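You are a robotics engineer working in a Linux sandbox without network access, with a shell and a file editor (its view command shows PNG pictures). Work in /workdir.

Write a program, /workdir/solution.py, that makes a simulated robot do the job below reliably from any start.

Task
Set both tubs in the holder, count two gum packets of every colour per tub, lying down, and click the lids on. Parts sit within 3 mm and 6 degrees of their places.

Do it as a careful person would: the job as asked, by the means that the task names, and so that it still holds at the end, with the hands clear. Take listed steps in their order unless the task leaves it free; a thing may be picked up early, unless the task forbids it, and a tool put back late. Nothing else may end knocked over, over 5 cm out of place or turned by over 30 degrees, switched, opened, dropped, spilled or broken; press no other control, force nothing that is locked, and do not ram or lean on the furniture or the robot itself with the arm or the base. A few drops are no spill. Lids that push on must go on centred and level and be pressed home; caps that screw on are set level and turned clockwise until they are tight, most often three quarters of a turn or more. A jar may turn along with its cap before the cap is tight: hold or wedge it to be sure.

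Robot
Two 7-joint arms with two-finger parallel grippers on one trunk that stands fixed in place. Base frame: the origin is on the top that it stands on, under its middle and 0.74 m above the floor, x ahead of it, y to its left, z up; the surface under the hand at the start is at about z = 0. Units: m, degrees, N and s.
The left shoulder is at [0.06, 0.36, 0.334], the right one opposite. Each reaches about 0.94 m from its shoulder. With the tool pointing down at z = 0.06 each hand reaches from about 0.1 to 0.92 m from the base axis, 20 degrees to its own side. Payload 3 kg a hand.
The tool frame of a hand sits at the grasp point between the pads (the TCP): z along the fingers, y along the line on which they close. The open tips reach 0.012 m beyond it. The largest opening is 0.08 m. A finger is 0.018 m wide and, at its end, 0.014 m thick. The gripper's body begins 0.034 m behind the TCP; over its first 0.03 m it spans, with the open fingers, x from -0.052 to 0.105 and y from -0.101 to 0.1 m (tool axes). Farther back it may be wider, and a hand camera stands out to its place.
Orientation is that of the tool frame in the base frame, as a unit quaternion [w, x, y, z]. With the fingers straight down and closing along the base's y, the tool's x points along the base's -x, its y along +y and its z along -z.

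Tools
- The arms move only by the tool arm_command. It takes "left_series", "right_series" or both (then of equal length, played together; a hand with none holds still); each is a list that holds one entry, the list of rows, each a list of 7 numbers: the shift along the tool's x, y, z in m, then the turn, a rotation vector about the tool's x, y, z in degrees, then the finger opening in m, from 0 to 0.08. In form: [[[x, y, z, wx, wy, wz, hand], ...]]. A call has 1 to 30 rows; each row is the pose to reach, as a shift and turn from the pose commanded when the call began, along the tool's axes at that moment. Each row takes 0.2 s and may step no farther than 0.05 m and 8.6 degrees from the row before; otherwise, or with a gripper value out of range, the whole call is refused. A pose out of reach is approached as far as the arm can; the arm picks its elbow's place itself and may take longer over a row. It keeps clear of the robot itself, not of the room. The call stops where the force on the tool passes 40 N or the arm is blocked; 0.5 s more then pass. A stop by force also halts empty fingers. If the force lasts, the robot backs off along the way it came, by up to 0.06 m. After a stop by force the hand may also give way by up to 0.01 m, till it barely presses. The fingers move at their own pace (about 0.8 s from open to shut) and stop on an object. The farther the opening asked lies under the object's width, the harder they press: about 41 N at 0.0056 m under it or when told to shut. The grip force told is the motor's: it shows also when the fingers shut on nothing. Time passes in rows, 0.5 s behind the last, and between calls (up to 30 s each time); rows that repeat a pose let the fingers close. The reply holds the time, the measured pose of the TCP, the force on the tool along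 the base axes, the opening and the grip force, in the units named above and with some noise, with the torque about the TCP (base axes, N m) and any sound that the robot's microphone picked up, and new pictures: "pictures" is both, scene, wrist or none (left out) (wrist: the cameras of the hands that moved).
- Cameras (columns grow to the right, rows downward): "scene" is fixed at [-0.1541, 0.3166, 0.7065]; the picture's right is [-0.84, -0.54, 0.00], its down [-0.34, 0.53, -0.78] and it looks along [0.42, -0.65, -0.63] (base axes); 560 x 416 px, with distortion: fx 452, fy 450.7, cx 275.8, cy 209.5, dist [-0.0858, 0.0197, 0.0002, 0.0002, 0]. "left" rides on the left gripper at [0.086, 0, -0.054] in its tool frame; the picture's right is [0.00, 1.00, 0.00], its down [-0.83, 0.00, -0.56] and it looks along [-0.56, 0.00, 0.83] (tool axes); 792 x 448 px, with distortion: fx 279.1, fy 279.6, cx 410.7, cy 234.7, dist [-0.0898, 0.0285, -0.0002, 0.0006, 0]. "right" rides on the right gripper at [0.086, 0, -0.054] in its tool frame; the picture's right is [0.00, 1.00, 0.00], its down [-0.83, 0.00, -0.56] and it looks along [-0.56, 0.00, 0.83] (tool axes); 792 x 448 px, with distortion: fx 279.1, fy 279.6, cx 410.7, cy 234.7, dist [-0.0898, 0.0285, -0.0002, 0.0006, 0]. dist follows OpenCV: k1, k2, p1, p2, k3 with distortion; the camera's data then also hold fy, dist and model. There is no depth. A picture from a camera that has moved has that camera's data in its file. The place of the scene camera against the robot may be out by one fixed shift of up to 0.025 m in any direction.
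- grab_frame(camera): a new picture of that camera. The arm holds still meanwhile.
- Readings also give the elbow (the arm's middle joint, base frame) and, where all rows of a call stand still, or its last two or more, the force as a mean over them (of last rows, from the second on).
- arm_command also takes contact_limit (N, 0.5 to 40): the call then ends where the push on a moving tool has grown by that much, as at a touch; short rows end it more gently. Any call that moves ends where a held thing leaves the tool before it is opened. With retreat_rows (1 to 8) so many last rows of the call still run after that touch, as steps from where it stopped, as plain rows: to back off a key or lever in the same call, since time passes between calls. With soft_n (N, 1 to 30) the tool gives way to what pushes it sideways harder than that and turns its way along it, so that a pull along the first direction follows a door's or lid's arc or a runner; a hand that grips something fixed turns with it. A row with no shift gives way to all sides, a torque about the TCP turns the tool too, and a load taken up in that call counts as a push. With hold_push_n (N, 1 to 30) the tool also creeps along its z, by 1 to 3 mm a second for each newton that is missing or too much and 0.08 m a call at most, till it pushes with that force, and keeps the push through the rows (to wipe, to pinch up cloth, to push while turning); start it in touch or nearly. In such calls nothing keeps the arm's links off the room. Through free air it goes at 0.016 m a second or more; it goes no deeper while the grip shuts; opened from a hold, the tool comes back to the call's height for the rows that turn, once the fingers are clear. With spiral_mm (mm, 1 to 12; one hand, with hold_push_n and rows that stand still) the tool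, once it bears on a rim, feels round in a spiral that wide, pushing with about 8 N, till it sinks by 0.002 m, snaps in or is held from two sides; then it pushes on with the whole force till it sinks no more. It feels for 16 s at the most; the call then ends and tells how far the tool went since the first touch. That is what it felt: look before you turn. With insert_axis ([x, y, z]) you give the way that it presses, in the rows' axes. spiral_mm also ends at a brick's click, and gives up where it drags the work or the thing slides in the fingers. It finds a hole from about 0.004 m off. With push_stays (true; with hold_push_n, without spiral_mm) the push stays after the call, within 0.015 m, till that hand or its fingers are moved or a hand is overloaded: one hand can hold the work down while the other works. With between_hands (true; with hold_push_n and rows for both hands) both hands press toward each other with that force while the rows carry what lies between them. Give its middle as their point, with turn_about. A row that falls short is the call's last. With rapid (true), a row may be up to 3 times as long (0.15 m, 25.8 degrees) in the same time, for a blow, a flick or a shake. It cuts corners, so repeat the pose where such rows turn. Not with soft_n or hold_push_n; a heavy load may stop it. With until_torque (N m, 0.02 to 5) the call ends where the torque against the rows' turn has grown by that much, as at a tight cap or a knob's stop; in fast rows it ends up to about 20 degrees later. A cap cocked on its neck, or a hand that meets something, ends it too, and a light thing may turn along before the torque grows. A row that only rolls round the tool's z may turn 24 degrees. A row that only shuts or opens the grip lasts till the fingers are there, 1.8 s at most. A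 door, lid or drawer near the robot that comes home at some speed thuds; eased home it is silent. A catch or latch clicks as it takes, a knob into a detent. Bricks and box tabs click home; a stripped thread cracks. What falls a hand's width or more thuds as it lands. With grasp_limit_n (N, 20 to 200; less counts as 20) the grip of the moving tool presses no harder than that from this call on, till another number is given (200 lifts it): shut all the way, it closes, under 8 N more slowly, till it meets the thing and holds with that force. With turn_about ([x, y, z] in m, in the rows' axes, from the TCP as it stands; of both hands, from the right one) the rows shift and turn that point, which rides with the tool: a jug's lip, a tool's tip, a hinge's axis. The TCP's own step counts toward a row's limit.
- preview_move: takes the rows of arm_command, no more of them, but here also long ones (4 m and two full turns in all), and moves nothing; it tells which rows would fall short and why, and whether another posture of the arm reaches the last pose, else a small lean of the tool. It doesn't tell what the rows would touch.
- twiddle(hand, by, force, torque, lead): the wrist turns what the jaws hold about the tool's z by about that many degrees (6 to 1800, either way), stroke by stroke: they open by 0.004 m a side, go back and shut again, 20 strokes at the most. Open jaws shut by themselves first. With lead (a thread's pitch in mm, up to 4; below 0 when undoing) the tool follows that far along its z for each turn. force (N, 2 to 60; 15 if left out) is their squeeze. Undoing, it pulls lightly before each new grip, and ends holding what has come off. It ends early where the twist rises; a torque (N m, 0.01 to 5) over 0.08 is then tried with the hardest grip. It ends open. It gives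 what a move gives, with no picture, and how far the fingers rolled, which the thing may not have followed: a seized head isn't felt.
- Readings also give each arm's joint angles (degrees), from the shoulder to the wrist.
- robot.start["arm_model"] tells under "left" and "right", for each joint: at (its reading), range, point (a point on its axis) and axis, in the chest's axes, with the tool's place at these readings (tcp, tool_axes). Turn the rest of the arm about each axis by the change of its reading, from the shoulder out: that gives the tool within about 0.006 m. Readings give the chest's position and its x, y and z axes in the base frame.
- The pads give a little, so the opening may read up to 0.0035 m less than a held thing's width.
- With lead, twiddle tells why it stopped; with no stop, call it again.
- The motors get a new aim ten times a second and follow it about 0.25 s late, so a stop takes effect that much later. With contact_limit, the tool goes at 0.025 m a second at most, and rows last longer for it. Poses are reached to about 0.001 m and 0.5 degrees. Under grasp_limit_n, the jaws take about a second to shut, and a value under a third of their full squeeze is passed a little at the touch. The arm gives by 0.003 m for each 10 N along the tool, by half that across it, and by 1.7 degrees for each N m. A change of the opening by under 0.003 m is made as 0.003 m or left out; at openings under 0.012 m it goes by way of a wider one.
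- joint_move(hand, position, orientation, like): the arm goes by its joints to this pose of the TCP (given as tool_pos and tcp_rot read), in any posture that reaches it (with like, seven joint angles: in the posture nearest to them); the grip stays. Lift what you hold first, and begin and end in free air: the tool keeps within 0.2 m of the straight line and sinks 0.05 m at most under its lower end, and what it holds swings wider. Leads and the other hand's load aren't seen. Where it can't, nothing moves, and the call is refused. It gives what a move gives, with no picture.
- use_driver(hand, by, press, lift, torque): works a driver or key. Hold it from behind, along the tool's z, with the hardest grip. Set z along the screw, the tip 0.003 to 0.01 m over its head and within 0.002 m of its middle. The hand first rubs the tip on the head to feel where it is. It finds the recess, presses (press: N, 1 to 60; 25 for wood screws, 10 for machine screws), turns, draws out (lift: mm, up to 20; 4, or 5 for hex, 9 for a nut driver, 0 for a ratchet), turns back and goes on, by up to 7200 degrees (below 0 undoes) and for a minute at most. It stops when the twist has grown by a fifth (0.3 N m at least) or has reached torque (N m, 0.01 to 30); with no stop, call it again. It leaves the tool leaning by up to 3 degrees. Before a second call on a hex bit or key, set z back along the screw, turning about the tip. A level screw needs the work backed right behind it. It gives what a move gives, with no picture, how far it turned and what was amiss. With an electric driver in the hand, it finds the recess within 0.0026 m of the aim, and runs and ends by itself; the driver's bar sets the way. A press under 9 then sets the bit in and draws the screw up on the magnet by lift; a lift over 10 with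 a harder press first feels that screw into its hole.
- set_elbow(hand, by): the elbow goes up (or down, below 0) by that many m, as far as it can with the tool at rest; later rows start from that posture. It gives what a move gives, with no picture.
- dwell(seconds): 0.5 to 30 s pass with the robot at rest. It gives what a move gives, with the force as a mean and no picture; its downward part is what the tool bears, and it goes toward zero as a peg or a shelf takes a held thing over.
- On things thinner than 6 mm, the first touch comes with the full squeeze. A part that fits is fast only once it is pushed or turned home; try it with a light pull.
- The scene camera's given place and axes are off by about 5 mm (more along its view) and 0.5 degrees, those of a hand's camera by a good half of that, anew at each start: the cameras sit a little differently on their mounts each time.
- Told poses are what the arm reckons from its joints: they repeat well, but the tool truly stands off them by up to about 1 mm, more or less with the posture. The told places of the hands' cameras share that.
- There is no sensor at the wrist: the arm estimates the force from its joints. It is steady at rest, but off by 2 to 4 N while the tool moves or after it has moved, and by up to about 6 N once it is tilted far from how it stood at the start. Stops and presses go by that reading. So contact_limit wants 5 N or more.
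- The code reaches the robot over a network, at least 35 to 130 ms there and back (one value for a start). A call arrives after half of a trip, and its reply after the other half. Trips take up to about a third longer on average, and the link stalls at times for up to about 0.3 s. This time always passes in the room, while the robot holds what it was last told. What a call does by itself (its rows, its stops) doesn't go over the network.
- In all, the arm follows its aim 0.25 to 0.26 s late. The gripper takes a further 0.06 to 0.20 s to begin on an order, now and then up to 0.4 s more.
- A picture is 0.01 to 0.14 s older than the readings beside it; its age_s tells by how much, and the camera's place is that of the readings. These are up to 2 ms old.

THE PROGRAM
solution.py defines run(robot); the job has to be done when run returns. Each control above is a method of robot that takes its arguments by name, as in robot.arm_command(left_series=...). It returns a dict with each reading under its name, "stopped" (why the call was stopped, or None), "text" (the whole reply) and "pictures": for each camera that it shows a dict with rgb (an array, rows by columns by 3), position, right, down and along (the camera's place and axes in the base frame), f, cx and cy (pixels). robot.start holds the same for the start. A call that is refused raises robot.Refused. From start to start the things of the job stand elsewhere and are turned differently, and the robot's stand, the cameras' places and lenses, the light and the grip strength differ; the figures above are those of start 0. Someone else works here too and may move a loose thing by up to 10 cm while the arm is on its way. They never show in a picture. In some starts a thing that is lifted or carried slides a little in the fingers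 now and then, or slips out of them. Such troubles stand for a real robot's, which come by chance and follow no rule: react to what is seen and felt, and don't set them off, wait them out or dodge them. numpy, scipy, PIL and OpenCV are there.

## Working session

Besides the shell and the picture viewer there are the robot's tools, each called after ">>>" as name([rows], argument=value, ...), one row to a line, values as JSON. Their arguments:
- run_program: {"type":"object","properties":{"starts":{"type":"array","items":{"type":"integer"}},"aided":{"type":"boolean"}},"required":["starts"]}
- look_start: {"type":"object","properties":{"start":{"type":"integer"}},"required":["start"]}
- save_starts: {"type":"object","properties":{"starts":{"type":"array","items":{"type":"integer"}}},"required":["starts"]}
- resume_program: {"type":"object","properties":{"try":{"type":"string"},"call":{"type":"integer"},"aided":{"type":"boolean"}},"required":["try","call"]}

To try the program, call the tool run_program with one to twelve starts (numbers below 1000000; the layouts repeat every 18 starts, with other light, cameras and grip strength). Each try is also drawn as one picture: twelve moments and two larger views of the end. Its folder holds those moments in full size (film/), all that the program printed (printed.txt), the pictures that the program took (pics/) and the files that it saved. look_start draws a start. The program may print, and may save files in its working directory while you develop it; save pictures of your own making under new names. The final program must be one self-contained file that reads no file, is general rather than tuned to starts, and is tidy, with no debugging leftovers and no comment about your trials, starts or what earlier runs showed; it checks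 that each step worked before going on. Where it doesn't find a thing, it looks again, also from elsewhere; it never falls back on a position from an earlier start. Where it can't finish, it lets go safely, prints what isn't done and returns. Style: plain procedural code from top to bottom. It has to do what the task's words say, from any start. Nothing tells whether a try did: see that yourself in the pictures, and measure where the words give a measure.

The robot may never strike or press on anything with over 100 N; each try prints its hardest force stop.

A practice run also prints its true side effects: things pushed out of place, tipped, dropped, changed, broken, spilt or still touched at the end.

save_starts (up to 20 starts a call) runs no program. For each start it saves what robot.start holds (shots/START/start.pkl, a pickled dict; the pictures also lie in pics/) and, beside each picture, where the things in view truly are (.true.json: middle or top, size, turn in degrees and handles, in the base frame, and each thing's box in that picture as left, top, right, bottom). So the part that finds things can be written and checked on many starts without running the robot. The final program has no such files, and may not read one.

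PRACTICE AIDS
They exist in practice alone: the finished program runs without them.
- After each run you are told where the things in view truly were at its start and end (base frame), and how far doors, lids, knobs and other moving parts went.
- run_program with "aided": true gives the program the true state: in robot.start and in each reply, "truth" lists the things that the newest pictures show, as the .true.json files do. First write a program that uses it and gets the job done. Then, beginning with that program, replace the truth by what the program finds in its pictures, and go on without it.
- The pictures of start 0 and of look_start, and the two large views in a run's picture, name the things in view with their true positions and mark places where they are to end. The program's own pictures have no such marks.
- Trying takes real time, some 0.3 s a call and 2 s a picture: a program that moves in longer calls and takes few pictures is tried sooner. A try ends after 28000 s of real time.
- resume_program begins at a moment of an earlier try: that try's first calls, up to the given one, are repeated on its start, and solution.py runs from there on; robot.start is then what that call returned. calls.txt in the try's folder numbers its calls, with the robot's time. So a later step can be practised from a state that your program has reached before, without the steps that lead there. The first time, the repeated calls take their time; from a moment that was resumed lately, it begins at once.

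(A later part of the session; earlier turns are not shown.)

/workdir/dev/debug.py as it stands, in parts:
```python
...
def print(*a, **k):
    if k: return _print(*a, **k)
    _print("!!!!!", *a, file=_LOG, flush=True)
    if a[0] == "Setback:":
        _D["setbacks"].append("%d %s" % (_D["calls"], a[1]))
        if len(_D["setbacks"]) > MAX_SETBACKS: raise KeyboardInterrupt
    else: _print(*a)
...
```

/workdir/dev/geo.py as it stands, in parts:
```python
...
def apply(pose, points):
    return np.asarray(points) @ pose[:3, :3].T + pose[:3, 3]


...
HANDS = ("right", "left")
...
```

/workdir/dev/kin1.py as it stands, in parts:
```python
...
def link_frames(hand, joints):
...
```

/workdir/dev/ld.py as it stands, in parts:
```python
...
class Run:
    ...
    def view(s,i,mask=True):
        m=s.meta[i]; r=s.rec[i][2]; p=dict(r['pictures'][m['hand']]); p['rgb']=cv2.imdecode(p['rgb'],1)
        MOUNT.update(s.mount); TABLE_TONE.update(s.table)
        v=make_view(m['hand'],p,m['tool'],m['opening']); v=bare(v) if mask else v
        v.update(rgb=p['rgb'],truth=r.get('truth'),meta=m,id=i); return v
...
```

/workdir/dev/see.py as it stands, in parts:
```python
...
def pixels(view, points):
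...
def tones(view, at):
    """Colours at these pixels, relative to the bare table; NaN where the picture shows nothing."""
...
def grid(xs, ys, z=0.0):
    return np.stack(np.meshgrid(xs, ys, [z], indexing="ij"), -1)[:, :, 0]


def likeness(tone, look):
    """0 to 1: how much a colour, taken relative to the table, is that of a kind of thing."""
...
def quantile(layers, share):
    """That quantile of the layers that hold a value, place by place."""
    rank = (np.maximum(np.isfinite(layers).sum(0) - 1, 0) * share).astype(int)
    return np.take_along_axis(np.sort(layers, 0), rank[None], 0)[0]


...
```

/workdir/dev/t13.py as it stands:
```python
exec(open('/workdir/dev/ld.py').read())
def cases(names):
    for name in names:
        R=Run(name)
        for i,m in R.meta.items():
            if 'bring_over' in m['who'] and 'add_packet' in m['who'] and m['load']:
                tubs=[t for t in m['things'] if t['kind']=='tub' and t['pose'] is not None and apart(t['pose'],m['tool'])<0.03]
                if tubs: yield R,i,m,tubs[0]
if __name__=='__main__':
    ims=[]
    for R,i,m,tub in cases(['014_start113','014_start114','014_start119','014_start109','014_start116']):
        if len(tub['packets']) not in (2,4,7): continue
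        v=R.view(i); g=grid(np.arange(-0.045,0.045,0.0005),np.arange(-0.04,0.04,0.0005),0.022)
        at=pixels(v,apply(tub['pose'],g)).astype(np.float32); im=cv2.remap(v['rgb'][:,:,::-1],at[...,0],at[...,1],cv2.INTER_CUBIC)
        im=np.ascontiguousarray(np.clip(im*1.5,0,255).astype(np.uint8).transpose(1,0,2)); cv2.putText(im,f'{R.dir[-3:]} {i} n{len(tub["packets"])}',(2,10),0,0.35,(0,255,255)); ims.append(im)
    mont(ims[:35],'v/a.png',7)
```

```bash
cd /workdir; cat > /tmp/a.py <<'E'
__name__='x'
exec(open('/workdir/dev/t13.py').read())
import collections
W=collections.defaultdict(list); TN=collections.defaultdict(list)
for R,i,m,tub in cases(['014_start%d'%k for k in (108,109,110,112,113,114,115,116,118,119)]):
    v=R.view(i); seen=tones(v,pixels(v,apply(tub['pose'],grid(np.arange(-0.035,0.0351,0.001),np.arange(-0.012,0.0121,0.002),0.015))))
    for c in ('green','orange','purple','white'):
        L=np.nanquantile(likeness(seen,c),0.7,axis=1); W[c,tub['packets'].count(c)].append((L>0.4).sum())
    if len(tub['packets'])==4: TN[R.dir[-3:]].append(np.r_[np.nanquantile(seen[29],0.5,axis=0),np.nanmedian(seen[10:18],(0,1))])
for k in sorted(W): print(k,len(W[k]),np.quantile(W[k],[0,0.03,0.25,0.5,0.75,0.97,1]))
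for k in TN: print(k,*[x.round(2) for x in TN[k][:2]])
E
OMP_NUM_THREADS=1 python3 /tmp/a.py 2>&1 | grep -v Warn
```

```text
('green', 0) 17 [0. 0. 0. 0. 0. 0. 0.]
('green', 1) 31 [4.  5.8 7.  8.  8.  9.  9. ]
('green', 2) 105 [12.   13.   16.   16.   16.   24.88 31.  ]
('orange', 0) 53 [0. 0. 0. 0. 0. 0. 0.]
('orange', 1) 83 [0.   0.46 7.   7.   8.   8.   9.  ]
('orange', 2) 17 [10.   11.92 16.   16.   17.   17.52 18.  ]
('purple', 0) 112 [0. 0. 0. 0. 0. 0. 0.]
('purple', 1) 41 [ 7.   8.   8.   9.   9.  10.8 14. ]
('white', 0) 71 [ 0.   0.  10.5 39.  52.  68.  69. ]
('white', 1) 21 [ 8.  8. 15. 28. 42. 46. 46.]
('white', 2) 61 [12.  12.  15.  23.  32.  45.2 47. ]
109 [-0.06 -0.21  0.16 -0.04 -0.11 -0.31] [-0.07 -0.21  0.21 -0.04 -0.11 -0.26]
110 [-0.05 -0.22  0.25 -0.   -0.12 -0.38] [-0.07 -0.16 -0.47 -0.49 -0.05 -0.4 ]
112 [-0.05 -0.22  0.29 -0.02 -0.12 -0.18] [-0.05 -0.22  0.21 -0.02 -0.12 -0.25]
113 [-0.06 -0.21  0.09 -0.04 -0.13 -0.32] [-0.05 -0.2   0.05 -0.02 -0.12 -0.28]
114 [-0.03 -0.17  0.22 -0.02 -0.07 -0.18] [-0.02 -0.16  0.16  0.01 -0.08 -0.19]
115 [-0.06 -0.2   0.39 -0.03 -0.09 -0.12]
116 [-0.03 -0.09 -0.18 -0.05 -0.17  0.1 ] [-0.03 -0.08 -0.12 -0.05 -0.17  0.14]
118 [-0.05 -0.19  0.19 -0.   -0.09 -0.24] [-0.05 -0.19  0.22 -0.01 -0.09 -0.23]
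119 [-0.03 -0.18  0.13 -0.03 -0.12 -0.14] [-0.05 -0.21  0.17 -0.02 -0.09 -0.18]
```

```bash
cd /workdir; for s in 110 112 114 108; do grep -n -B3 -E "(green|orange|purple|white) (is not where|has been|is lost|can be reached)" runs/014_start$s/log.txt | grep -E "refit|Setback|snap" | sed -E "s/np.float64//g; s/ F \[[^]]*\]//; s/ arm_c//" | cut -c1-175 | head -9; echo; done
```

```text
641-419 t740 snap<come_down r [0.1998, 0.0518, 0.0604] op 0.0281 [68, 16, 2, 147, -17, 21, -138]   
642-     refit white False [0.26, 0.24, 0.1, 0.19, 0.13, 0.29, 0.11] (0.2007 0.0519 0.0000 y45.0) moved 0.0 err[-0.3 0.9 -0.5 mm -0.0 deg tilt 90] 0.5s
643:!!!!! Setback: a white is not where it was
662-432 t772 snap<come_down r [0.2013, 0.0525, 0.0605] op 0.0278 [55, 17, 14, 146, -27, 22, -131]   
663-     refit white False [0.24, 0.16, 0.12, 0.16, 0.23, 0.12, 0.17] (0.2009 0.0523 0.0000 y44.4) moved 0.0 err[-0.1 1.3 -0.5 mm -0.6 deg tilt 90] 0.5s
664:!!!!! Setback: a white is not where it was
720-473 t869 snap<come_down r [0.2024, 0.0516, 0.0607] op 0.0278 [68, 17, 3, 144, -25, 26, -130]   
721-     refit white False [0.29, 0.23, 0.1, 0.23, 0.13, 0.13, 0.17] (0.2024 0.0516 0.0000 y44.6) moved 0.0 err[-0.6 0.6 -0.5 mm -0.4 deg tilt 90] 0.4s
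722:!!!!! Setback: a white is not where it was

586-404 t735 snap<come_down l [0.1993, -0.0013, 0.0609] op 0.0283 [73, 12, -7, 160, -16, 3, -51]   
587-     refit white True [0.33, 0.36, 0.16, 0.28, 0.05, 0.11, 0.13, 0.38] (0.3426 -0.0160 0.0000 y2.0) moved 144.2 err[22.6 -10.0 -12.5 mm 2.0 deg tilt 90] 0.5s
588:!!!!! Setback: a white has been moved
633:!!!!! Setback: no white can be reached
638:!!!!! Setback: no white can be reached
642:!!!!! Setback: no white can be reached
646:!!!!! Setback: no white can be reached
650:!!!!! Setback: no white can be reached
654:!!!!! Setback: no white can be reached

230-167 t305 snap<come_down l [0.452, -0.3527, 0.059] op 0.0275 [59, 71, 6, 46, -8, 57, -72]   {'head pan, tilt': '[-23.6, 60.7]'}
231-     refit green False [0.34, 0.32, 0.39, 0.15, 0.14, 0.24, 0.32] (0.4521 -0.3527 0.0000 y44.2) moved 0.0 err[1.1 -0.7 -0.5 mm -0.8 deg tilt 90] 0.5s
232:!!!!! Setback: a green is not where it was
658-476 t813 snap<come_down l [0.452, -0.3007, 0.0608] op 0.0282 [57, 61, 3, 63, -4, 56, -120]   {'head pan, tilt': '[-23.6, 60.7]'}
659-     refit white False [0.33, 0.28, 0.3, 0.12, 0.19, 0.2, 0.35] (0.4519 -0.3008 0.0000 y179.4) moved 0.0 err[1.9 0.2 -0.5 mm -0.6 deg tilt 90] 0.5s
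660:!!!!! Setback: a white is not where it was

708-542 t944 snap<come_down l [0.4455, -0.2492, 0.0606] op 0.0276 [48, 52, 13, 82, -14, 48, -115]   
709-     refit white False [0.34, 0.35, 0.12, 0.24, 0.11, 0.08, 0.19, 0.33] (0.4454 -0.2490 0.0000 y179.8) moved 0.0 err[0.4 -0.0 -0.5 mm -0.2 deg tilt 90] 0.4s
710:!!!!! Setback: a white is not where it was
729-555 t970 snap<come_down l [0.4425, -0.2493, 0.0606] op 0.028 [52, 51, 8, 83, -9, 47, -118]   
730-     refit white False [0.31, 0.36, 0.18, 0.35, 0.22, 0.37, 0.29] (0.4432 -0.2492 0.0000 y179.1) moved 0.0 err[-1.8 -0.2 -0.5 mm -0.9 deg tilt 90] 0.4s
731:!!!!! Setback: a white is not where it was
828-622 t1133 snap<come_down l [0.4959, 0.0003, 0.0605] op 0.028 [17, 32, 21, 122, -6, 29, -95]   
829-     refit white True [0.28, 0.35, 0.12, 0.54, 0.39, 0.07, 0.08, 0.54, 0.32] (0.5769 -0.0471 0.0000 y39.4) moved 93.7 err[79.9 -47.1 -0.5 mm -5.6 deg tilt 90] 0.4s
830:!!!!! Setback: a white has been moved
```

```bash
cd /workdir; grep -h "heard" runs/01[0-4]_*/log.txt | sed -E "s/.*'heard': '([^']*)'.*/\1/" | sed -E 's/[0-9.]+/N/g' | sort | uniq -c; grep -h -B3 -A4 "snap'" runs/014_start113/log.txt | head -5; grep -B4 -A3 "heard.*snap" runs/014_start113/log.txt | sed -E "s/ arm_c//; s/ op .*\] / /" | cut -c1-220 | head -20; cat > /tmp/a.py <<'E'
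exec(open('/workdir/dev/ld.py').read())
for j7 in (-150,-60,-10,0,30):
  for h in HANDS:
    f=link_frames(h,np.array([-150,4,50,133,3,44,j7],float)); print(j7,h,np.round(f[-1][0,:3,3],2),np.round(f[-1][0,:3,0],2),np.round(f[-1][0,:3,2],2))
E
OMP_NUM_THREADS=1 python3 /tmp/a.py
```

```text
      5 snap
      1 thud
515 t884 snap<close_tub arm_c r [0.2688, 0.0219, 0.1321] F [-1.6, 0.3, -1.7] op 0.08 [42, 4, 19, 150, -3, 27, -27]   
     lids [('tub', [0.27, 0.022, 0.041], 90.0, 0)]
516 t885 close_tub<keep_trying arm_c r [0.2688, 0.0227, 0.1101] F [-0.9, 0.7, 1.1] op 0.0 [42, 7, 18, 150, -6, 23, -25]   
517 t888 close_tub<keep_trying arm_c r [0.2699, 0.023, 0.0971] F [-3.3, -0.5, 0.7] op 0.0 [43, 10, 17, 149, -8, 21, -23]  STOP stopped in row 9 (right hand): the force on the tool changed by as much as was asked; the commanded pose now l {'heard': 'snap'}
518 t889 rise<close_tub arm_c r [0.2694, 0.0222, 0.1494] F [-0.6, 1.8, -1.8] op 0.0 [41, 1, 20, 150, 0, 29, -29]   
514 t883 close_tub<keep_trying r [0.2688, 0.0215, 0.1319] F [-1.5, -0.2, -1.8]   
515 t884 snap<close_tub r [0.2688, 0.0219, 0.1321] F [-1.6, 0.3, -1.7]   
     lids [('tub', [0.27, 0.022, 0.041], 90.0, 0)]
516 t885 close_tub<keep_trying r [0.2688, 0.0227, 0.1101] F [-0.9, 0.7, 1.1]   
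517 t888 close_tub<keep_trying r [0.2699, 0.023, 0.0971] F [-3.3, -0.5, 0.7]  STOP stopped in row 9 (right hand): the force on the tool changed by as much as was asked; the commanded pose now l {'heard': 'snap'}
518 t889 rise<close_tub r [0.2694, 0.0222, 0.1494] F [-0.6, 1.8, -1.8]   
519 t891 snap<close_tub r [0.2696, 0.0223, 0.1494] F [-0.7, 1.8, -1.7]   
     lids [('tub', [0.27, 0.022, 0.041], 90.0, 0)]
--
542 t927 close_tub<keep_trying r [0.2682, -0.0723, 0.1328] F [-0.5, -0.8, 1.7]   
543 t928 snap<close_tub r [0.2684, -0.0724, 0.1326] F [-0.4, -0.8, 1.8]   
     lids [('tub', [0.27, -0.082, 0.041], -90.0, 0)]
544 t930 close_tub<keep_trying r [0.2686, -0.0809, 0.1096] F [-1.2, 1.0, 2.4]   
545 t932 close_tub<keep_trying r [0.2699, -0.0806, 0.0982] F [-2.9, 1.1, 2.9]  STOP stopped in row 9 (right hand): the force on the tool changed by as much as was asked; the commanded pose now l {'heard': 'snap'}
546 t933 rise<close_tub r [0.2683, -0.0813, 0.15] F [-0.3, 1.9, -1.7]   
547 t935 snap<close_tub r [0.2683, -0.0813, 0.1497] F [-0.2, 1.9, -1.8]   
     lids [('tub', [0.27, -0.082, 0.041], -90.0, 0)]
-150 right [-0.02 -0.87  0.22] [-0.67 -0.74 -0.04] [ 0.09 -0.02 -1.  ]
-150 left [-0.02  0.87  0.22] [-0.67  0.74 -0.04] [ 0.09  0.02 -1.  ]
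-60 right [-0.02 -0.87  0.22] [-0.74  0.67 -0.08] [ 0.09 -0.02 -1.  ]
-60 left [-0.02  0.87  0.22] [-0.74 -0.67 -0.08] [ 0.09  0.02 -1.  ]
-10 right [-0.02 -0.87  0.22] [ 0.04  1.   -0.02] [ 0.09 -0.02 -1.  ]
-10 left [-0.02  0.87  0.22] [ 0.04 -1.   -0.02] [ 0.09  0.02 -1.  ]
0 right [-0.02 -0.87  0.22] [ 0.21  0.98 -0.  ] [ 0.09 -0.02 -1.  ]
0 left [-0.02  0.87  0.22] [ 0.21 -0.98 -0.  ] [ 0.09  0.02 -1.  ]
30 right [-0.02 -0.87  0.22] [0.67 0.74 0.04] [ 0.09 -0.02 -1.  ]
30 left [-0.02  0.87  0.22] [ 0.67 -0.74  0.04] [ 0.09  0.02 -1.  ]
```

```bash
cd /workdir && wc -l dev/{head,geo,kin1,see,plan,job,debug}.py && cat dev/build.sh dev/ed.py && cat dev/head.py dev/geo.py dev/kin1.py
```

```text
    7 dev/head.py
  156 dev/geo.py
   50 dev/kin1.py
  285 dev/see.py
  357 dev/plan.py
  505 dev/job.py
   91 dev/debug.py
 1451 total
#!/bin/bash
cd /workdir; cat dev/head.py dev/geo.py dev/kin1.py dev/see.py dev/plan.py dev/job.py > solution.py
[ "$1" = final ] || cat dev/debug.py >> solution.py
python3 -c "import ast;ast.parse(open('solution.py').read())" && wc solution.py
def sub(f,a,b):
    s=open(f).read(); assert s.count(a)==1,(f,a,s.count(a)); open(f,'w').write(s.replace(a,b))
def cut(f,a,b,new):
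    s=open(f).read(); i=s.index(a); j=s.index(b,i) if b else len(s); open(f,'w').write(s[:i]+new+s[j:])
P='dev/plan.py'; J='dev/job.py'; G='dev/geo.py'; S='dev/see.py'; D='dev/debug.py'
import itertools

import cv2
import numpy as np
from numpy.linalg import inv, norm
from scipy.optimize import least_squares
from scipy.spatial.transform import Rotation


# ---------------------------------------------------------------- poses and shapes

def frame(axis="z", degrees=0.0, shift=(0, 0, 0)):
    angle = np.radians(np.asarray(degrees, float))
    pose = np.zeros(angle.shape + (4, 4)) + np.eye(4)
    i, j = {"x": (1, 2), "y": (2, 0), "z": (0, 1)}[axis]
    pose[..., i, i] = pose[..., j, j] = np.cos(angle)
    pose[..., j, i] = np.sin(angle)
    pose[..., i, j] = -np.sin(angle)
    pose[..., :3, 3] = shift
    return pose


def moved(x=0.0, y=0.0, z=0.0):
    return frame(shift=(x, y, z))


def down(z, turn=0.0, pitch=0.0, roll=0.0, x=0.0, y=0.0):
    """A tool pose with the fingers pointing down, or leaning from there by pitch and roll."""
    return frame("z", turn, (x, y, z)) @ frame("y", 180 + pitch) @ frame("x", roll)


def apply(pose, points):
    return np.asarray(points) @ pose[:3, :3].T + pose[:3, 3]


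def nudge(change):
    """A change of pose, given as a shift in mm and a rotation vector in degrees."""
    pose = moved(*np.asarray(change[:3]) / 1000)
    pose[:3, :3] = cv2.Rodrigues(np.radians(np.asarray(change[3:], float)))[0]
    return pose


def difference(start, end):
    """The nudge that leads from one pose to the other."""
    change = inv(start) @ end
    return np.r_[change[:3, 3] * 1000, Rotation.from_matrix(change[:3, :3]).as_rotvec(degrees=True)]


def between(start, end, count):
    return [start @ nudge(difference(start, end) * k / count) for k in range(1, count + 1)]


def apart(a, b):
    return float(np.linalg.norm((a - b)[:2, 3]))


def turned_like(pose, other):
    """All the things look the same after half a turn: the one of the two poses that is nearer to the other."""
    return pose if pose[:3, 0] @ other[:3, 0] >= 0 else pose @ frame("z", 180)


def block(length, width, low, high, corner=0.0):
    turn = np.radians((0, 30, 60, 90) if corner else (0,))
    arc = np.c_[length / 2 - corner + corner * np.cos(turn), width / 2 - corner + corner * np.sin(turn)]
    return np.array([(x * i, y * j, z) for x, y in arc for i in (1, -1) for j in (1, -1) for z in {low, high}])


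def corners(box):
    pose, half = box
    return apply(pose, block(2 * half[0], 2 * half[1], -half[2], half[2]))


# ---------------------------------------------------------------- the robot's build

HANDS = ("right", "left")
OTHER = {"left": "right", "right": "left"}
ARM_FOOT = {"left": np.array([0.06, 0.36, 0.001]), "right": np.array([0.06, -0.36, 0.001])}
LINK_A = (0, 0, 0, 0.0825, -0.0825, 0, 0.088)
LINK_D = (0.333, 0, 0.316, 0, 0.384, 0, 0)
LINK_TWIST = (0, -90, 90, 90, -90, 90, 90)
WRIST_TO_TCP = 0.207
JOINT_SIGN = {"left": np.array([-1, 1, -1, -1, -1, -1, -1]), "right": np.array([1, 1, 1, -1, 1, -1, 1])}
JOINT_ZERO = {"left": np.array([0, 0, 0, 0, 0, 180, -45]), "right": np.array([0, 0, 0, 0, 0, 180, 45])}
JOINT_LOW = np.array([-164, -99, -164, 6, -164, -33, -209])
JOINT_HIGH = np.array([164, 99, 164, 174, 164, 179, 119])
PARKED = np.array([-106.0, -17, -4, 138, -1, 59, -60])

# Balls that cover the robot: (link,) middle, radius. Those of the feet include the room that the robot keeps from them.
ARM_BALLS = np.array([
    (1, 0, -0.06, 0, 0.065), (1, 0, -0.02, -0.07, 0.06), (1, 0, 0, -0.12, 0.06), (1, 0, 0, -0.16, 0.06),
    (2, 0, 0, 0.06, 0.065), (2, 0, -0.07, 0.03, 0.06), (2, 0, -0.15, 0, 0.06),
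    (3, 0, 0, -0.08, 0.06), (3, 0.04, 0.03, -0.03, 0.06), (3, 0.0825, 0.055, 0, 0.06),
    (4, 0, 0, 0.055, 0.06), (4, -0.04, 0.04, 0.03, 0.06), (4, -0.0825, 0.09, 0, 0.06),
    (5, 0, 0, -0.23, 0.06), (5, 0, 0.04, -0.17, 0.05), (5, 0, 0.07, -0.11, 0.04), (5, 0, 0.08, -0.055, 0.045), (5, 0, 0.075, 0, 0.055),
    (6, 0, 0, 0, 0.055), (6, 0.045, 0, 0, 0.05), (6, 0.088, 0.035, 0, 0.05), (6, 0.088, -0.02, 0, 0.05), (7, 0, 0, 0.075, 0.047),
    (8, 0, -0.07, -0.09, 0.03), (8, 0, 0, -0.09, 0.03), (8, 0, 0.07, -0.09, 0.03), (8, 0.087, 0, -0.056, 0.02)])
UPPER_ARM, FOREARM = slice(0, 7), slice(15, None)
HAND_BALLS = np.array([(x, y, -0.046, 0.012) for x in (-0.011, 0.011) for y in np.linspace(-0.09, 0.09, 15)]
                      + [(0, y, z, 0.033) for z in (-0.075, -0.115) for y in np.linspace(-0.07, 0.07, 6)]
                      + [(0.087, 0, -0.056, 0.022), (0.066, 0, -0.08, 0.016), (0.046, 0, -0.1, 0.016)])
FINGER_BALLS = np.array([(x, y, z, r) for x in (-0.003, 0.003) for y, z, r in ((0.007, 0.005, 0.007), (0.009, -0.008, 0.009), (0.013, -0.023, 0.012))])
FOOT_BALLS = np.array([(foot[0] + x, foot[1], z, r) for foot in ARM_FOOT.values() for x, z, r in (
    (0.002, 0.01, 0.104), (0.002, 0.04, 0.104), (0.002, 0.07, 0.097), (0.002, 0.1, 0.097), (0.002, 0.13, 0.079),
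    (0, 0.16, 0.056), (0, 0.19, 0.056), (0, 0.22, 0.056), (-0.07, 0.05, 0.09))])
MAST_BOXES = [(moved(0, 0.003, 0.06), np.array([0.045, 0.045, 0.06])), (moved(-0.01, 0.003, 0.13), np.array([0.088, 0.028, 0.022])),
              (frame("y", -11.7, (-0.088, 0.01, 0.55)), np.array([0.025, 0.025, 0.45]))]
FOOT_BOXES = [(moved(foot[0] + x, foot[1], z), half) for foot in ARM_FOOT.values()
              for x, z, half in ((-0.04, 0.02, (0.113, 0.09, 0.02)), (0, 0.17, (0.06, 0.06, 0.17)))]
CAMERA = (0.086, 0, -0.054)
OPEN_PAD = np.array([(x, y, z) for x in (-9.45, 9.45) for y in (41, 48.93) for z in (-4.85, 9.1)]) / 1000
FINGER_PROFILE = ((0, 0.0105), (0.011, 0.0105), (0.027, -0.036), (0.002, -0.036), (0, -0.006))


# ---------------------------------------------------------------- the things of the job
# A thing's frame lies under its middle, with x along its length.

ROW = ("green", "green", "orange", "orange", "purple", "purple", "white", "white")
POCKETS = (moved(0.052, 0, 0.008), moved(-0.052, 0, 0.008))
SLOTS = [frame("z", 90, (x, y, 0.0085)) for x in (-0.069, -0.023, 0.023, 0.069) for y in (-0.039, 0.039)]
PACKET_LIFT = 0.013
# The order in which the packets go in, and the strokes along the tub (mm) with which each pushes the others into the row.
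FILLING = [ROW[k] for k in (0, 1, 2, 7, 6, 5, 3, 4)]
STROKES = ((6.8,), (-4, 6.8), (-4, 6.8), (-4, 6.8, -6.8), (4, -6.8), (4, -6.8), (4, -6.8, 6), (-4,))
LID_ON_TUB = moved(z=0.0585)
CARD_FACE = np.array([(x, y, z) for x, z in ((-0.06, 0.001), (0.087, 0.266)) for y in (0.21, -0.21)])
CARD_FOOT = np.r_[CARD_FACE[:2], CARD_FACE[:2] + (0.196, 0, 0)]
PACKET = np.r_[block(0.04, 0.001, 0.001, 0.02), block(0.032, 0.005, 0.002, 0.019), block(0.025, 0.0076, 0.004, 0.017)]
CLUTTER_HEIGHT = 0.16
WORK_AREA = (-0.04, 0.72, -0.95, 1.15)

# look, levels, quantile, window, band: how a thing shows on a chart of the table. outlines: its shapes, each with the
# step in colour from outside to inside. least: how well it has to fit.
MODELS = {
    "card": {"size": (0.12, 0.42, 0.266), "look": "card", "levels": (0.005,), "quantile": 0.3, "band": 0.04, "least": 0.42,
             "sides": 3, "yaws": np.arange(-12, 12.1, 2), "reaches": (14, 8, 4, 2), "outlines": [(CARD_FACE, (-6, -6, 3))]},
    "rack": {"size": (0.188, 0.146, 0.014), "look": "wood", "levels": (0.01,), "quantile": 0.5, "band": 0.04, "least": 0.45, "close": 0.45,
             "outlines": [(np.r_[block(0.188, 0.146, 0, 0.008), block(0.188, 0.128, 0, 0.014)], (10, 10, 0))]},
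    "holder": {"size": (0.212, 0.086, 0.02), "look": "wood", "levels": (0.012,), "quantile": 0.5, "band": 0.03, "least": 0.45, "close": 0.45,
               "outlines": [(block(0.212, 0.086, 0, 0.02), (10, 10, 0))]},
    "lid": {"size": (0.078, 0.058, 0.016), "look": "red", "levels": (0.014,), "quantile": 0.5, "band": 0.009, "least": 0.48, "close": 0.5,
            "outlines": [(block(0.078, 0.058, 0.0075, 0.0155, 0.005), (2, 0, 0)), (block(0.06, 0.04, 0.016, 0.016), (-2, 0, 0))]},
    "tub": {"size": (0.078, 0.058, 0.066), "look": "clear", "levels": (0.005, 0.06), "quantile": 0.35, "window": 0.25, "band": 0.025,
            "least": 0.25, "close": 0.4, "turns": (0, 90), "reaches": (14, 8, 4, 2), "outlines": [(block(0.078, 0.058, 0, 0.066, 0.004), (-15, -15, 0))]},
    "clutter": {"size": (0.03, 0.03), "look": "odd", "levels": (0.02,), "quantile": 0.3, "window": 0.4},
    **{colour: {"size": (0.046, 0.008, 0.021), "look": colour, "levels": (0.004, 0.017), "quantile": 0.3, "band": 0.004, "least": 0.35, "close": 0.35,
                "outlines": [(PACKET, edge)]}
       for colour, edge in (("green", (-2, 0, 0)), ("orange", (0, 2, 0)), ("purple", (0, -2.5, 0)), ("white", (-4, -6, 0)))},
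}
ON_TABLE = (30, 30, 0, 0, 0, 20)
SIDEWAYS = (0, 1, 0, 0, 0, 1)
SURVEYS = ((0.36, 22), (0.3, 35), (0.42, 10))
HOVER = 0.14
READY = 0.034
SLID = ("lid", "rack")
EASY, HARD = 15, 25

# What the program has found out so far.
LINK = {}
ARMS = {hand: {"order": 0.08, "load": None, "refused": [], "offset": np.eye(4)} for hand in HANDS}
MOUNT = {}
TABLE_TONE = {}
THINGS = []
FIXED = []


# ---------------------------------------------------------------- the arms' joints

def link_step(k, angle):
    return frame("x", LINK_TWIST[k], (LINK_A[k], 0, 0)) @ frame("z", angle, (0, 0, LINK_D[k]))


def flange_to_tool(hand):
    return frame("z", 180 - JOINT_ZERO[hand][6], (0, 0, WRIST_TO_TCP))


def link_frames(hand, joints):
    angles = np.atleast_2d(joints) * JOINT_SIGN[hand] + JOINT_ZERO[hand]
    frames = [np.broadcast_to(moved(*ARM_FOOT[hand]), (len(angles), 4, 4))]
    for k in range(7):
        frames.append(frames[-1] @ link_step(k, angles[:, k]))
    frames.append(frames[-1] @ flange_to_tool(hand))
    return frames


def postures(hand, tool, rolls=None):
    """All joint angles that give this tool pose, for a sweep of the last joint."""
    rolls = np.arange(-204.0, 115, 3) if rolls is None else np.atleast_1d(rolls)
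    q7 = np.repeat(rolls, 2) * JOINT_SIGN[hand][6] + JOINT_ZERO[hand][6]
    wrist = tool @ np.linalg.inv(flange_to_tool(hand)) @ np.linalg.inv(link_step(6, q7))
    back = ARM_FOOT[hand] + (0, 0, LINK_D[0]) - wrist[:, :3, 3]
    back = np.einsum("nji,nj->ni", wrist[:, :3, :3], back)
    upper, fore, offset = LINK_D[2], LINK_D[4], LINK_A[3]
    a, b = np.hypot(upper, offset), np.hypot(fore, offset)
    with np.errstate(invalid="ignore"):
        inner = np.arccos((a * a + b * b - (back ** 2).sum(1)) / (2 * a * b))
        q4 = inner - np.pi - np.arctan2(offset, upper) - np.arctan2(offset, fore)
        along = -fore - upper * np.cos(q4) + offset * np.sin(q4)
        across = offset - offset * np.cos(q4) - upper * np.sin(q4)
        spread = np.arccos(along / np.hypot(back[:, 0], back[:, 1]))
    q6 = np.arctan2(back[:, 0], back[:, 1]) + spread * np.tile([1, -1], len(rolls))
    q5 = np.arctan2(back[:, 2] * across, (back[:, 0] * np.cos(q6) - back[:, 1] * np.sin(q6)) * across)
    ok = np.isfinite(q5)
    q4, q5, q6 = np.degrees([q4[ok], q5[ok], q6[ok]])
    R = wrist[ok, :3, :3] @ (link_step(3, q4) @ link_step(4, q5) @ link_step(5, q6))[:, :3, :3].transpose(0, 2, 1)
    found = []
    for s in (1, -1):
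        q1, q2, q3 = np.degrees([np.arctan2(s * R[:, 1, 2], s * R[:, 0, 2]), s * np.arccos(np.clip(R[:, 2, 2], -1, 1)),
                                 np.arctan2(s * R[:, 2, 1], -s * R[:, 2, 0])])
        found.append(np.stack([q1, q2, q3, q4, q5, q6, q7[ok]], 1))
    joints = (np.concatenate(found) - JOINT_ZERO[hand]) * JOINT_SIGN[hand]
    middle = (JOINT_LOW + JOINT_HIGH) / 2
    joints = (joints - middle + 180) % 360 - 180 + middle
    return joints[((joints > JOINT_LOW) & (joints < JOINT_HIGH)).all(1)]
```

```bash
cd /workdir && cat dev/see.py
```

```text
# ---------------------------------------------------------------- pictures

def make_view(hand, picture, tool, opening):
    """A picture as log colours (red/green, green/blue, lightness), with its camera."""
    eye = moved(*picture["position"])
    eye[:3, :3] = Rotation.from_matrix(np.array([picture[k] for k in ("right", "down", "along")]).T).as_matrix()
    light = np.log(cv2.GaussianBlur(picture["rgb"].astype(np.float32), (0, 0), 0.8) + 4)
    tone = np.dstack([light[..., 0] - light[..., 1], light[..., 1] - light[..., 2], light.mean(2)])
    return {"hand": hand, "eye": eye, "tool": tool, "opening": opening, "tone": tone, "dist": picture["dist"],
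            "focus": np.array([picture["f"], picture["fy"]]), "middle": np.array([picture["cx"], picture["cy"]])}


def eye_of(view):
    return view["eye"] @ MOUNT[view["hand"]]


def bearings(view, points):
    local = apply(inv(eye_of(view)), points)
    return (local[..., :2] / np.maximum(local[..., 2:], 1e-3)).clip(-9, 9)


def pixels(view, points):
    x, y = np.moveaxis(bearings(view, points), -1, 0)
    k1, k2, p1, p2, k3 = view["dist"]
    r = x * x + y * y
    gain = 1 + r * (k1 + r * (k2 + r * k3))
    bent = np.stack([x * gain + 2 * p1 * x * y + p2 * (r + 2 * x * x), y * gain + p1 * (r + 2 * y * y) + 2 * p2 * x * y], -1)
    return (bent * view["focus"] + view["middle"]).clip(-9999, 9999)


def tones(view, at):
    """Colours at these pixels, relative to the bare table; NaN where the picture shows nothing."""
    flat = at.reshape(-1, at.shape[-2], 2).astype(np.float32)
    if flat.size == 0:
        return np.zeros(at.shape[:-1] + (3,))
    found = cv2.remap(view["tone"], flat[..., 0], flat[..., 1], cv2.INTER_LINEAR, borderValue=(np.nan,) * 3)
    return found.reshape(at.shape[:-1] + (3,)) - TABLE_TONE[view["hand"]]


def without(view, solids, grow=3):
    """The view with these convex solids (each given by its corners) blanked out."""
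    hidden = np.zeros(view["tone"].shape[:2], np.uint8)
    for points in solids:
        edges = (points[:, None, None] + (points - points[:, None])[:, :, None] * np.linspace(0, 0.5, 8)[:, None]).reshape(-1, 3)
        ahead = edges[apply(inv(eye_of(view)), edges)[:, 2] > 0.02]
        if len(ahead):
            cv2.fillConvexPoly(hidden, cv2.convexHull(pixels(view, ahead).astype(np.int32)), 1)
    hidden = cv2.dilate(hidden, np.ones((2 * grow + 1,) * 2, np.uint8))
    return {**view, "tone": np.where(hidden[..., None] > 0, np.float32("nan"), view["tone"])}


def without_hand(view):
    half = view["opening"] / 2
    finger = np.array([(x, half + y, z) for x in (-0.0105, 0.0105) for y, z in FINGER_PROFILE])
    view = without(view, [apply(view["tool"], finger * (1, side, 1)) for side in (1, -1)], 2)
    view["tone"][int(pixels(view, apply(view["tool"], (0.02, 0, -0.034)))[1]) - 12:] = np.nan
    return view


def bare(view):
    """The view without the robot."""
    return without(without_hand(view), [corners(box) for box in MAST_BOXES + FOOT_BOXES])


# ---------------------------------------------------------------- outlines

def match_outline(view, pose, shape, cue, reach):
    """Looks for the edge of a convex shape in the picture, within reach pixels of where the pose puts it."""
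    flat = bearings(view, apply(pose, shape))
    hull = cv2.convexHull(flat.astype(np.float32), returnPoints=False)[:, 0]
    points, along = [], []
    for i, j in zip(hull, np.roll(hull, -1)):
        count = int(min(norm(flat[j] - flat[i]) * view["focus"][0] / 3, 60))
        points += [shape[i] + (shape[j] - shape[i]) * k / (count + 1) for k in range(1, count + 1)]
        along += [(shape[j] - shape[i]) * 1e-3] * count
    points, along = np.reshape(points, (-1, 3)), np.reshape(along, (-1, 3))
    at = pixels(view, apply(pose, points))
    ahead = pixels(view, apply(pose, points + along)) - at
    ahead /= norm(ahead, axis=1, keepdims=True) + 1e-12
    inward = np.c_[-ahead[:, 1], ahead[:, 0]]
    steps = np.arange(-reach - 2, reach + 2.1, 0.5)
    profile = sum(tones(view, (at + side * ahead)[:, None] + steps[:, None] * inward[:, None]) for side in (-1.5, 0, 1.5)) @ cue / 3
    rise = profile[:, 6:] - profile[:, :-6]
    seen = np.isfinite(rise).all(1)
    points, at, inward, rise = points[seen], at[seen], inward[seen], rise[seen]
    steps = steps[3:-3]
    peak = np.argmax((rise * (1 - 0.3 * (steps / reach) ** 2))[:, 1:-1], 1) + 1
    before, top, after = (rise[np.arange(len(peak)), peak + k] for k in (-1, 0, 1))
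    offset = steps[peak] + 0.25 * ((after - before) / np.maximum(2 * top - before - after, 1e-6)).clip(-1, 1)
    return {"view": view, "points": points, "inward": inward, "target": at + offset[:, None] * inward, "weight": top.clip(0, 1)}


def misses(match, pose):
    return ((pixels(match["view"], apply(pose, match["points"])) - match["target"]) * match["inward"]).sum(1)


def fit_outline(views, pose, outlines, freedom=ON_TABLE, reaches=(8, 4, 2)):
    """Moves the pose till its outlines lie on the pictures' edges; also gives the share of them that does."""
    free = np.flatnonzero(freedom)
    spread = np.array(freedom, float)[free]
    change = np.zeros(len(free))

    def posed(change):
        return pose @ nudge(np.eye(6)[:, free] @ change)

    for reach in reaches:
        matches = [match_outline(view, posed(change), shape, np.array(cue), reach) for view in views for shape, cue in outlines]
        matches = [match for match in matches if len(match["points"])]
        if sum(len(match["points"]) for match in matches) < 12:
            return pose, 0.0
        change = least_squares(lambda c: np.concatenate([misses(m, posed(c)) * m["weight"] for m in matches] + [c / spread]),
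                               change, loss="cauchy", f_scale=max(reach / 4, 0.5), xtol=1e-3, ftol=1e-4).x
    good = [m["weight"] * (abs(misses(m, posed(change))) < 1.2) for m in matches]
    return posed(change), float(np.concatenate(good).mean())


def pad_matches(views, reach):
    """The outer edges of the wide open finger pads."""
    matches = [match_outline(view, view["tool"], OPEN_PAD * (1, side, 1), np.array([0, 0, -2.5]), reach) for view in views for side in (1, -1)]
    return [{**match, "weight": match["weight"] * (abs(match["points"][:, 1]) > 0.042)} for match in matches]


def calibrate(hand, views):
    """Finds roughly how the camera sits on its mount from the finger pads, and the table's colour in it."""
    views = [view for view in views if view["hand"] == hand]
    change = np.zeros(6)
    TABLE_TONE[hand] = np.zeros(3)

    def errors(change):
        MOUNT[hand] = nudge(change)
        return np.concatenate([misses(m, m["view"]["tool"]) * m["weight"] for m in pads] + [change / (2.5, 2.5, 2.5, 0.03, 0.03, 0.1)])

    for reach in (16, 8, 4, 2):
        MOUNT[hand] = nudge(change)
        pads = pad_matches(views, reach)
        change = least_squares(errors, change, loss="soft_l1").x
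    MOUNT[hand] = nudge(change)
    top = grid(np.arange(0.12, 0.45, 0.01), np.arange(-0.45, 0.6, 0.01))
    TABLE_TONE[hand] = np.nanmedian([tones(view, pixels(view, top)) for view in views], axis=(0, 1, 2))


def calibrate_finely(hand, views, pose):
    """Fits the camera's mount together with the holder's pose, to views of it from several sides; gives that pose."""
    (shape, cue), = MODELS["holder"]["outlines"]
    change = np.r_[difference(np.eye(4), MOUNT[hand]), 0, 0, 0]

    def posed(change):
        MOUNT[hand] = nudge(change[:6])
        return pose @ frame("z", change[8], (*change[6:8] / 1000, 0))

    def errors(change):
        holder = posed(change)
        return np.concatenate([misses(m, holder) * m["weight"] for m in edges] + [misses(m, m["view"]["tool"]) * m["weight"] for m in pads]
                              + [change / (2.5, 2.5, 2.5, 0.2, 0.2, 0.2, 30, 30, 20)])

    for reach in (8, 4, 2):
        edges = [match_outline(bare(view), posed(change), shape, np.array(cue), reach) for view in views]
        pads = pad_matches(views[:2], 3)
        change = least_squares(errors, change, loss="cauchy", f_scale=max(reach / 4, 0.7)).x
    return posed(change)


# ---------------------------------------------------------------- searching the table

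def grid(xs, ys, z=0.0):
    return np.stack(np.meshgrid(xs, ys, [z], indexing="ij"), -1)[:, :, 0]


def likeness(tone, look):
    """0 to 1: how much a colour, taken relative to the table, is that of a kind of thing."""
    red, yellow, light = np.moveaxis(tone, -1, 0)
    value = {
        "wood": lambda: 4 * abs(red) + 4 * yellow.clip(0) + 2 * (-yellow - 0.15).clip(0),
        "clear": lambda: np.minimum(np.minimum(-11 * (red + yellow), 4 + 15 * np.minimum(red, yellow)), 3 + 4 * light),
        "card": lambda: np.maximum(-7 * (red + yellow), 6 * abs(red) - 0.3),
        "red": lambda: np.minimum(2 * red - 0.5, 2 - 3 * abs(yellow)),
        "green": lambda: -2.5 * red - 0.4,
        "orange": lambda: 2.5 * yellow - 0.7,
        "purple": lambda: np.minimum(-2.5 * yellow - 0.4, 5 * red),
        "white": lambda: np.minimum(np.minimum(-7 * yellow, 1.5 - 5 * abs(red + 0.04)), 1.2 + 3 * light),
        "odd": lambda: np.maximum(np.maximum(5 * red + 2 * yellow.clip(0), -3 * red), -2 * light - 1.0),
    }[look]()
    return value.clip(0, 1)


def against_surround(layer, step, window):
    """Takes the slowly changing colour of the light out of a chart of the table."""
    skip = max(int(window / 9 / step), 1)
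    coarse = np.pad(layer[::skip, ::skip], ((4, 4), (4, 4), (0, 0)), constant_values=np.nan)
    around = np.lib.stride_tricks.sliding_window_view(coarse, (9, 9), (0, 1))
    usual = np.nan_to_num(quantile(np.moveaxis(around.reshape(*around.shape[:3], 81), -1, 0), 0.5))
    return layer - cv2.resize(usual.clip((-0.15, -0.2, -0.8), (0.15, 0.2, 0.8)), layer.shape[1::-1])


def quantile(layers, share):
    """That quantile of the layers that hold a value, place by place."""
    rank = (np.maximum(np.isfinite(layers).sum(0) - 1, 0) * share).astype(int)
    return np.take_along_axis(np.sort(layers, 0), rank[None], 0)[0]


def chart_of(views, model, area):
    """The table from above, showing how much each place looks like the model in the views."""
    step = min(min(model["size"][:2]) / 8, 0.003)
    xs, ys = np.arange(area[0], area[1], step), np.arange(area[2], area[3], step)
    layers = [tones(view, pixels(view, grid(xs, ys, z))) for view in views for z in model["levels"]]
    if "window" in model:
        layers = [against_surround(layer, step, model["window"]) for layer in layers]
    chart = quantile(likeness(np.array(layers), model["look"]), model["quantile"])
    return np.nan_to_num(chart).astype(np.float32), xs, ys, step


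def search(views, model, area):
    """Poses at which a rectangle of the model's size and look stands out from the table, the best first."""
    chart, xs, ys, step = chart_of(views, model, area)
    half, band = np.array(model["size"][:2]) / 2, model["band"]
    span = int((np.hypot(*half) + 0.012) / step) + 1
    offsets = grid(*[np.arange(-span, span + 1) * step] * 2)
    yaws, scores = model.get("yaws", np.arange(-90, 90, 7.5)), []
    for yaw in yaws:
        local = apply(frame("z", -yaw), offsets)[..., :2]
        sides = []
        for axis, sign in ((0, -1), (1, 1), (1, -1), (0, 1))[:model.get("sides", 4)]:
            out = sign * local[..., axis] - half[axis]
            beside = abs(local[..., 1 - axis]) < half[1 - axis]
            inner, outer = beside & (out < 0) & (out > -band), beside & (out > 0.002) & (out < 0.012)
            sides.append(cv2.filter2D(chart, -1, (inner / inner.sum() - outer / outer.sum()).astype(np.float32)))
        scores.append(0.6 * np.mean(sides, 0) + 0.4 * np.min(sides, 0))
    best, turn = np.max(scores, 0), np.argmax(scores, 0)
    found = []
    while len(found) < 6 and best.max() > 0.12:
        i, j = np.unravel_index(best.argmax(), best.shape)
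        found.append((frame("z", yaws[turn[i, j]], (xs[i], ys[j], 0)), float(best[i, j])))
        best[np.hypot(*np.meshgrid(xs - xs[i], ys - ys[j], indexing="ij")) < max(half[1], 0.015)] = 0
    return found


def nearest(views, pose, count=3):
    return sorted(views, key=lambda view: norm(view["eye"][:3, 3] - pose[:3, 3]))[:count]


def find(views, kind, area=WORK_AREA):
    """All things of a kind that the views show, the surest first."""
    model = MODELS[kind]
    found = []
    for guess, score in search(views, model, area):
        fits = [fit_outline(nearest(views, guess), guess @ frame("z", turn), model["outlines"], reaches=model.get("reaches", (8, 4, 2)))
                for turn in model.get("turns", (0,))]
        pose, support = max(fits, key=lambda fit: fit[1])
        found.append({"kind": kind, "pose": pose, "sure": (support + score) / 2})
    kept = []
    for thing in sorted(found, key=lambda thing: -thing["sure"]):
        if thing["sure"] > model["least"] and all(apart(thing["pose"], other["pose"]) > model["size"][1] * 0.8 for other in kept):
            kept.append(thing)
    return kept


def solid(thing):
    """The corners of the room that a thing takes up."""
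    if thing["kind"] == "card":
        return apply(thing["pose"], np.r_[CARD_FACE, CARD_FOOT])
    length, width, height = MODELS[thing["kind"]]["size"]
    return apply(thing["pose"], block(length, width, 0, 0.029 if thing["kind"] == "rack" else height))


def clutter(views):
    """Tall boxes round whatever else stands on the table."""
    chart, xs, ys, step = chart_of(views, MODELS["clutter"], (0.1,) + WORK_AREA[1:])
    covered = cv2.morphologyEx((chart > 0.5).astype(np.uint8), cv2.MORPH_OPEN, np.ones((5, 5), np.uint8))
    boxes = []
    for contour in cv2.findContours(covered, cv2.RETR_EXTERNAL, cv2.CHAIN_APPROX_SIMPLE)[0]:
        (x, y), size, yaw = cv2.minAreaRect(np.c_[xs[contour[:, 0, 1]], ys[contour[:, 0, 0]]].astype(np.float32))
        boxes.append((frame("z", yaw, (x, y, CLUTTER_HEIGHT / 2)), np.r_[np.array(size) / 2 + 0.008, CLUTTER_HEIGHT / 2]))
    return boxes


def colour_at(views, pose):
    """The colour of the packet that stands at this pose, or None."""
    points = apply(pose, [(x, 0, z) for x in np.linspace(-0.014, 0.014, 8) for z in (0.013, 0.018)])
    seen = np.concatenate([tones(view, pixels(view, points)) for view in views])
    seen = seen[np.isfinite(seen[:, 0])]
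    shares = {colour: likeness(seen, colour).sum() / max(len(seen), 6) for colour in ROW}
    best = max(shares, key=shares.get)
    return best if shares[best] > 0.3 else None
```

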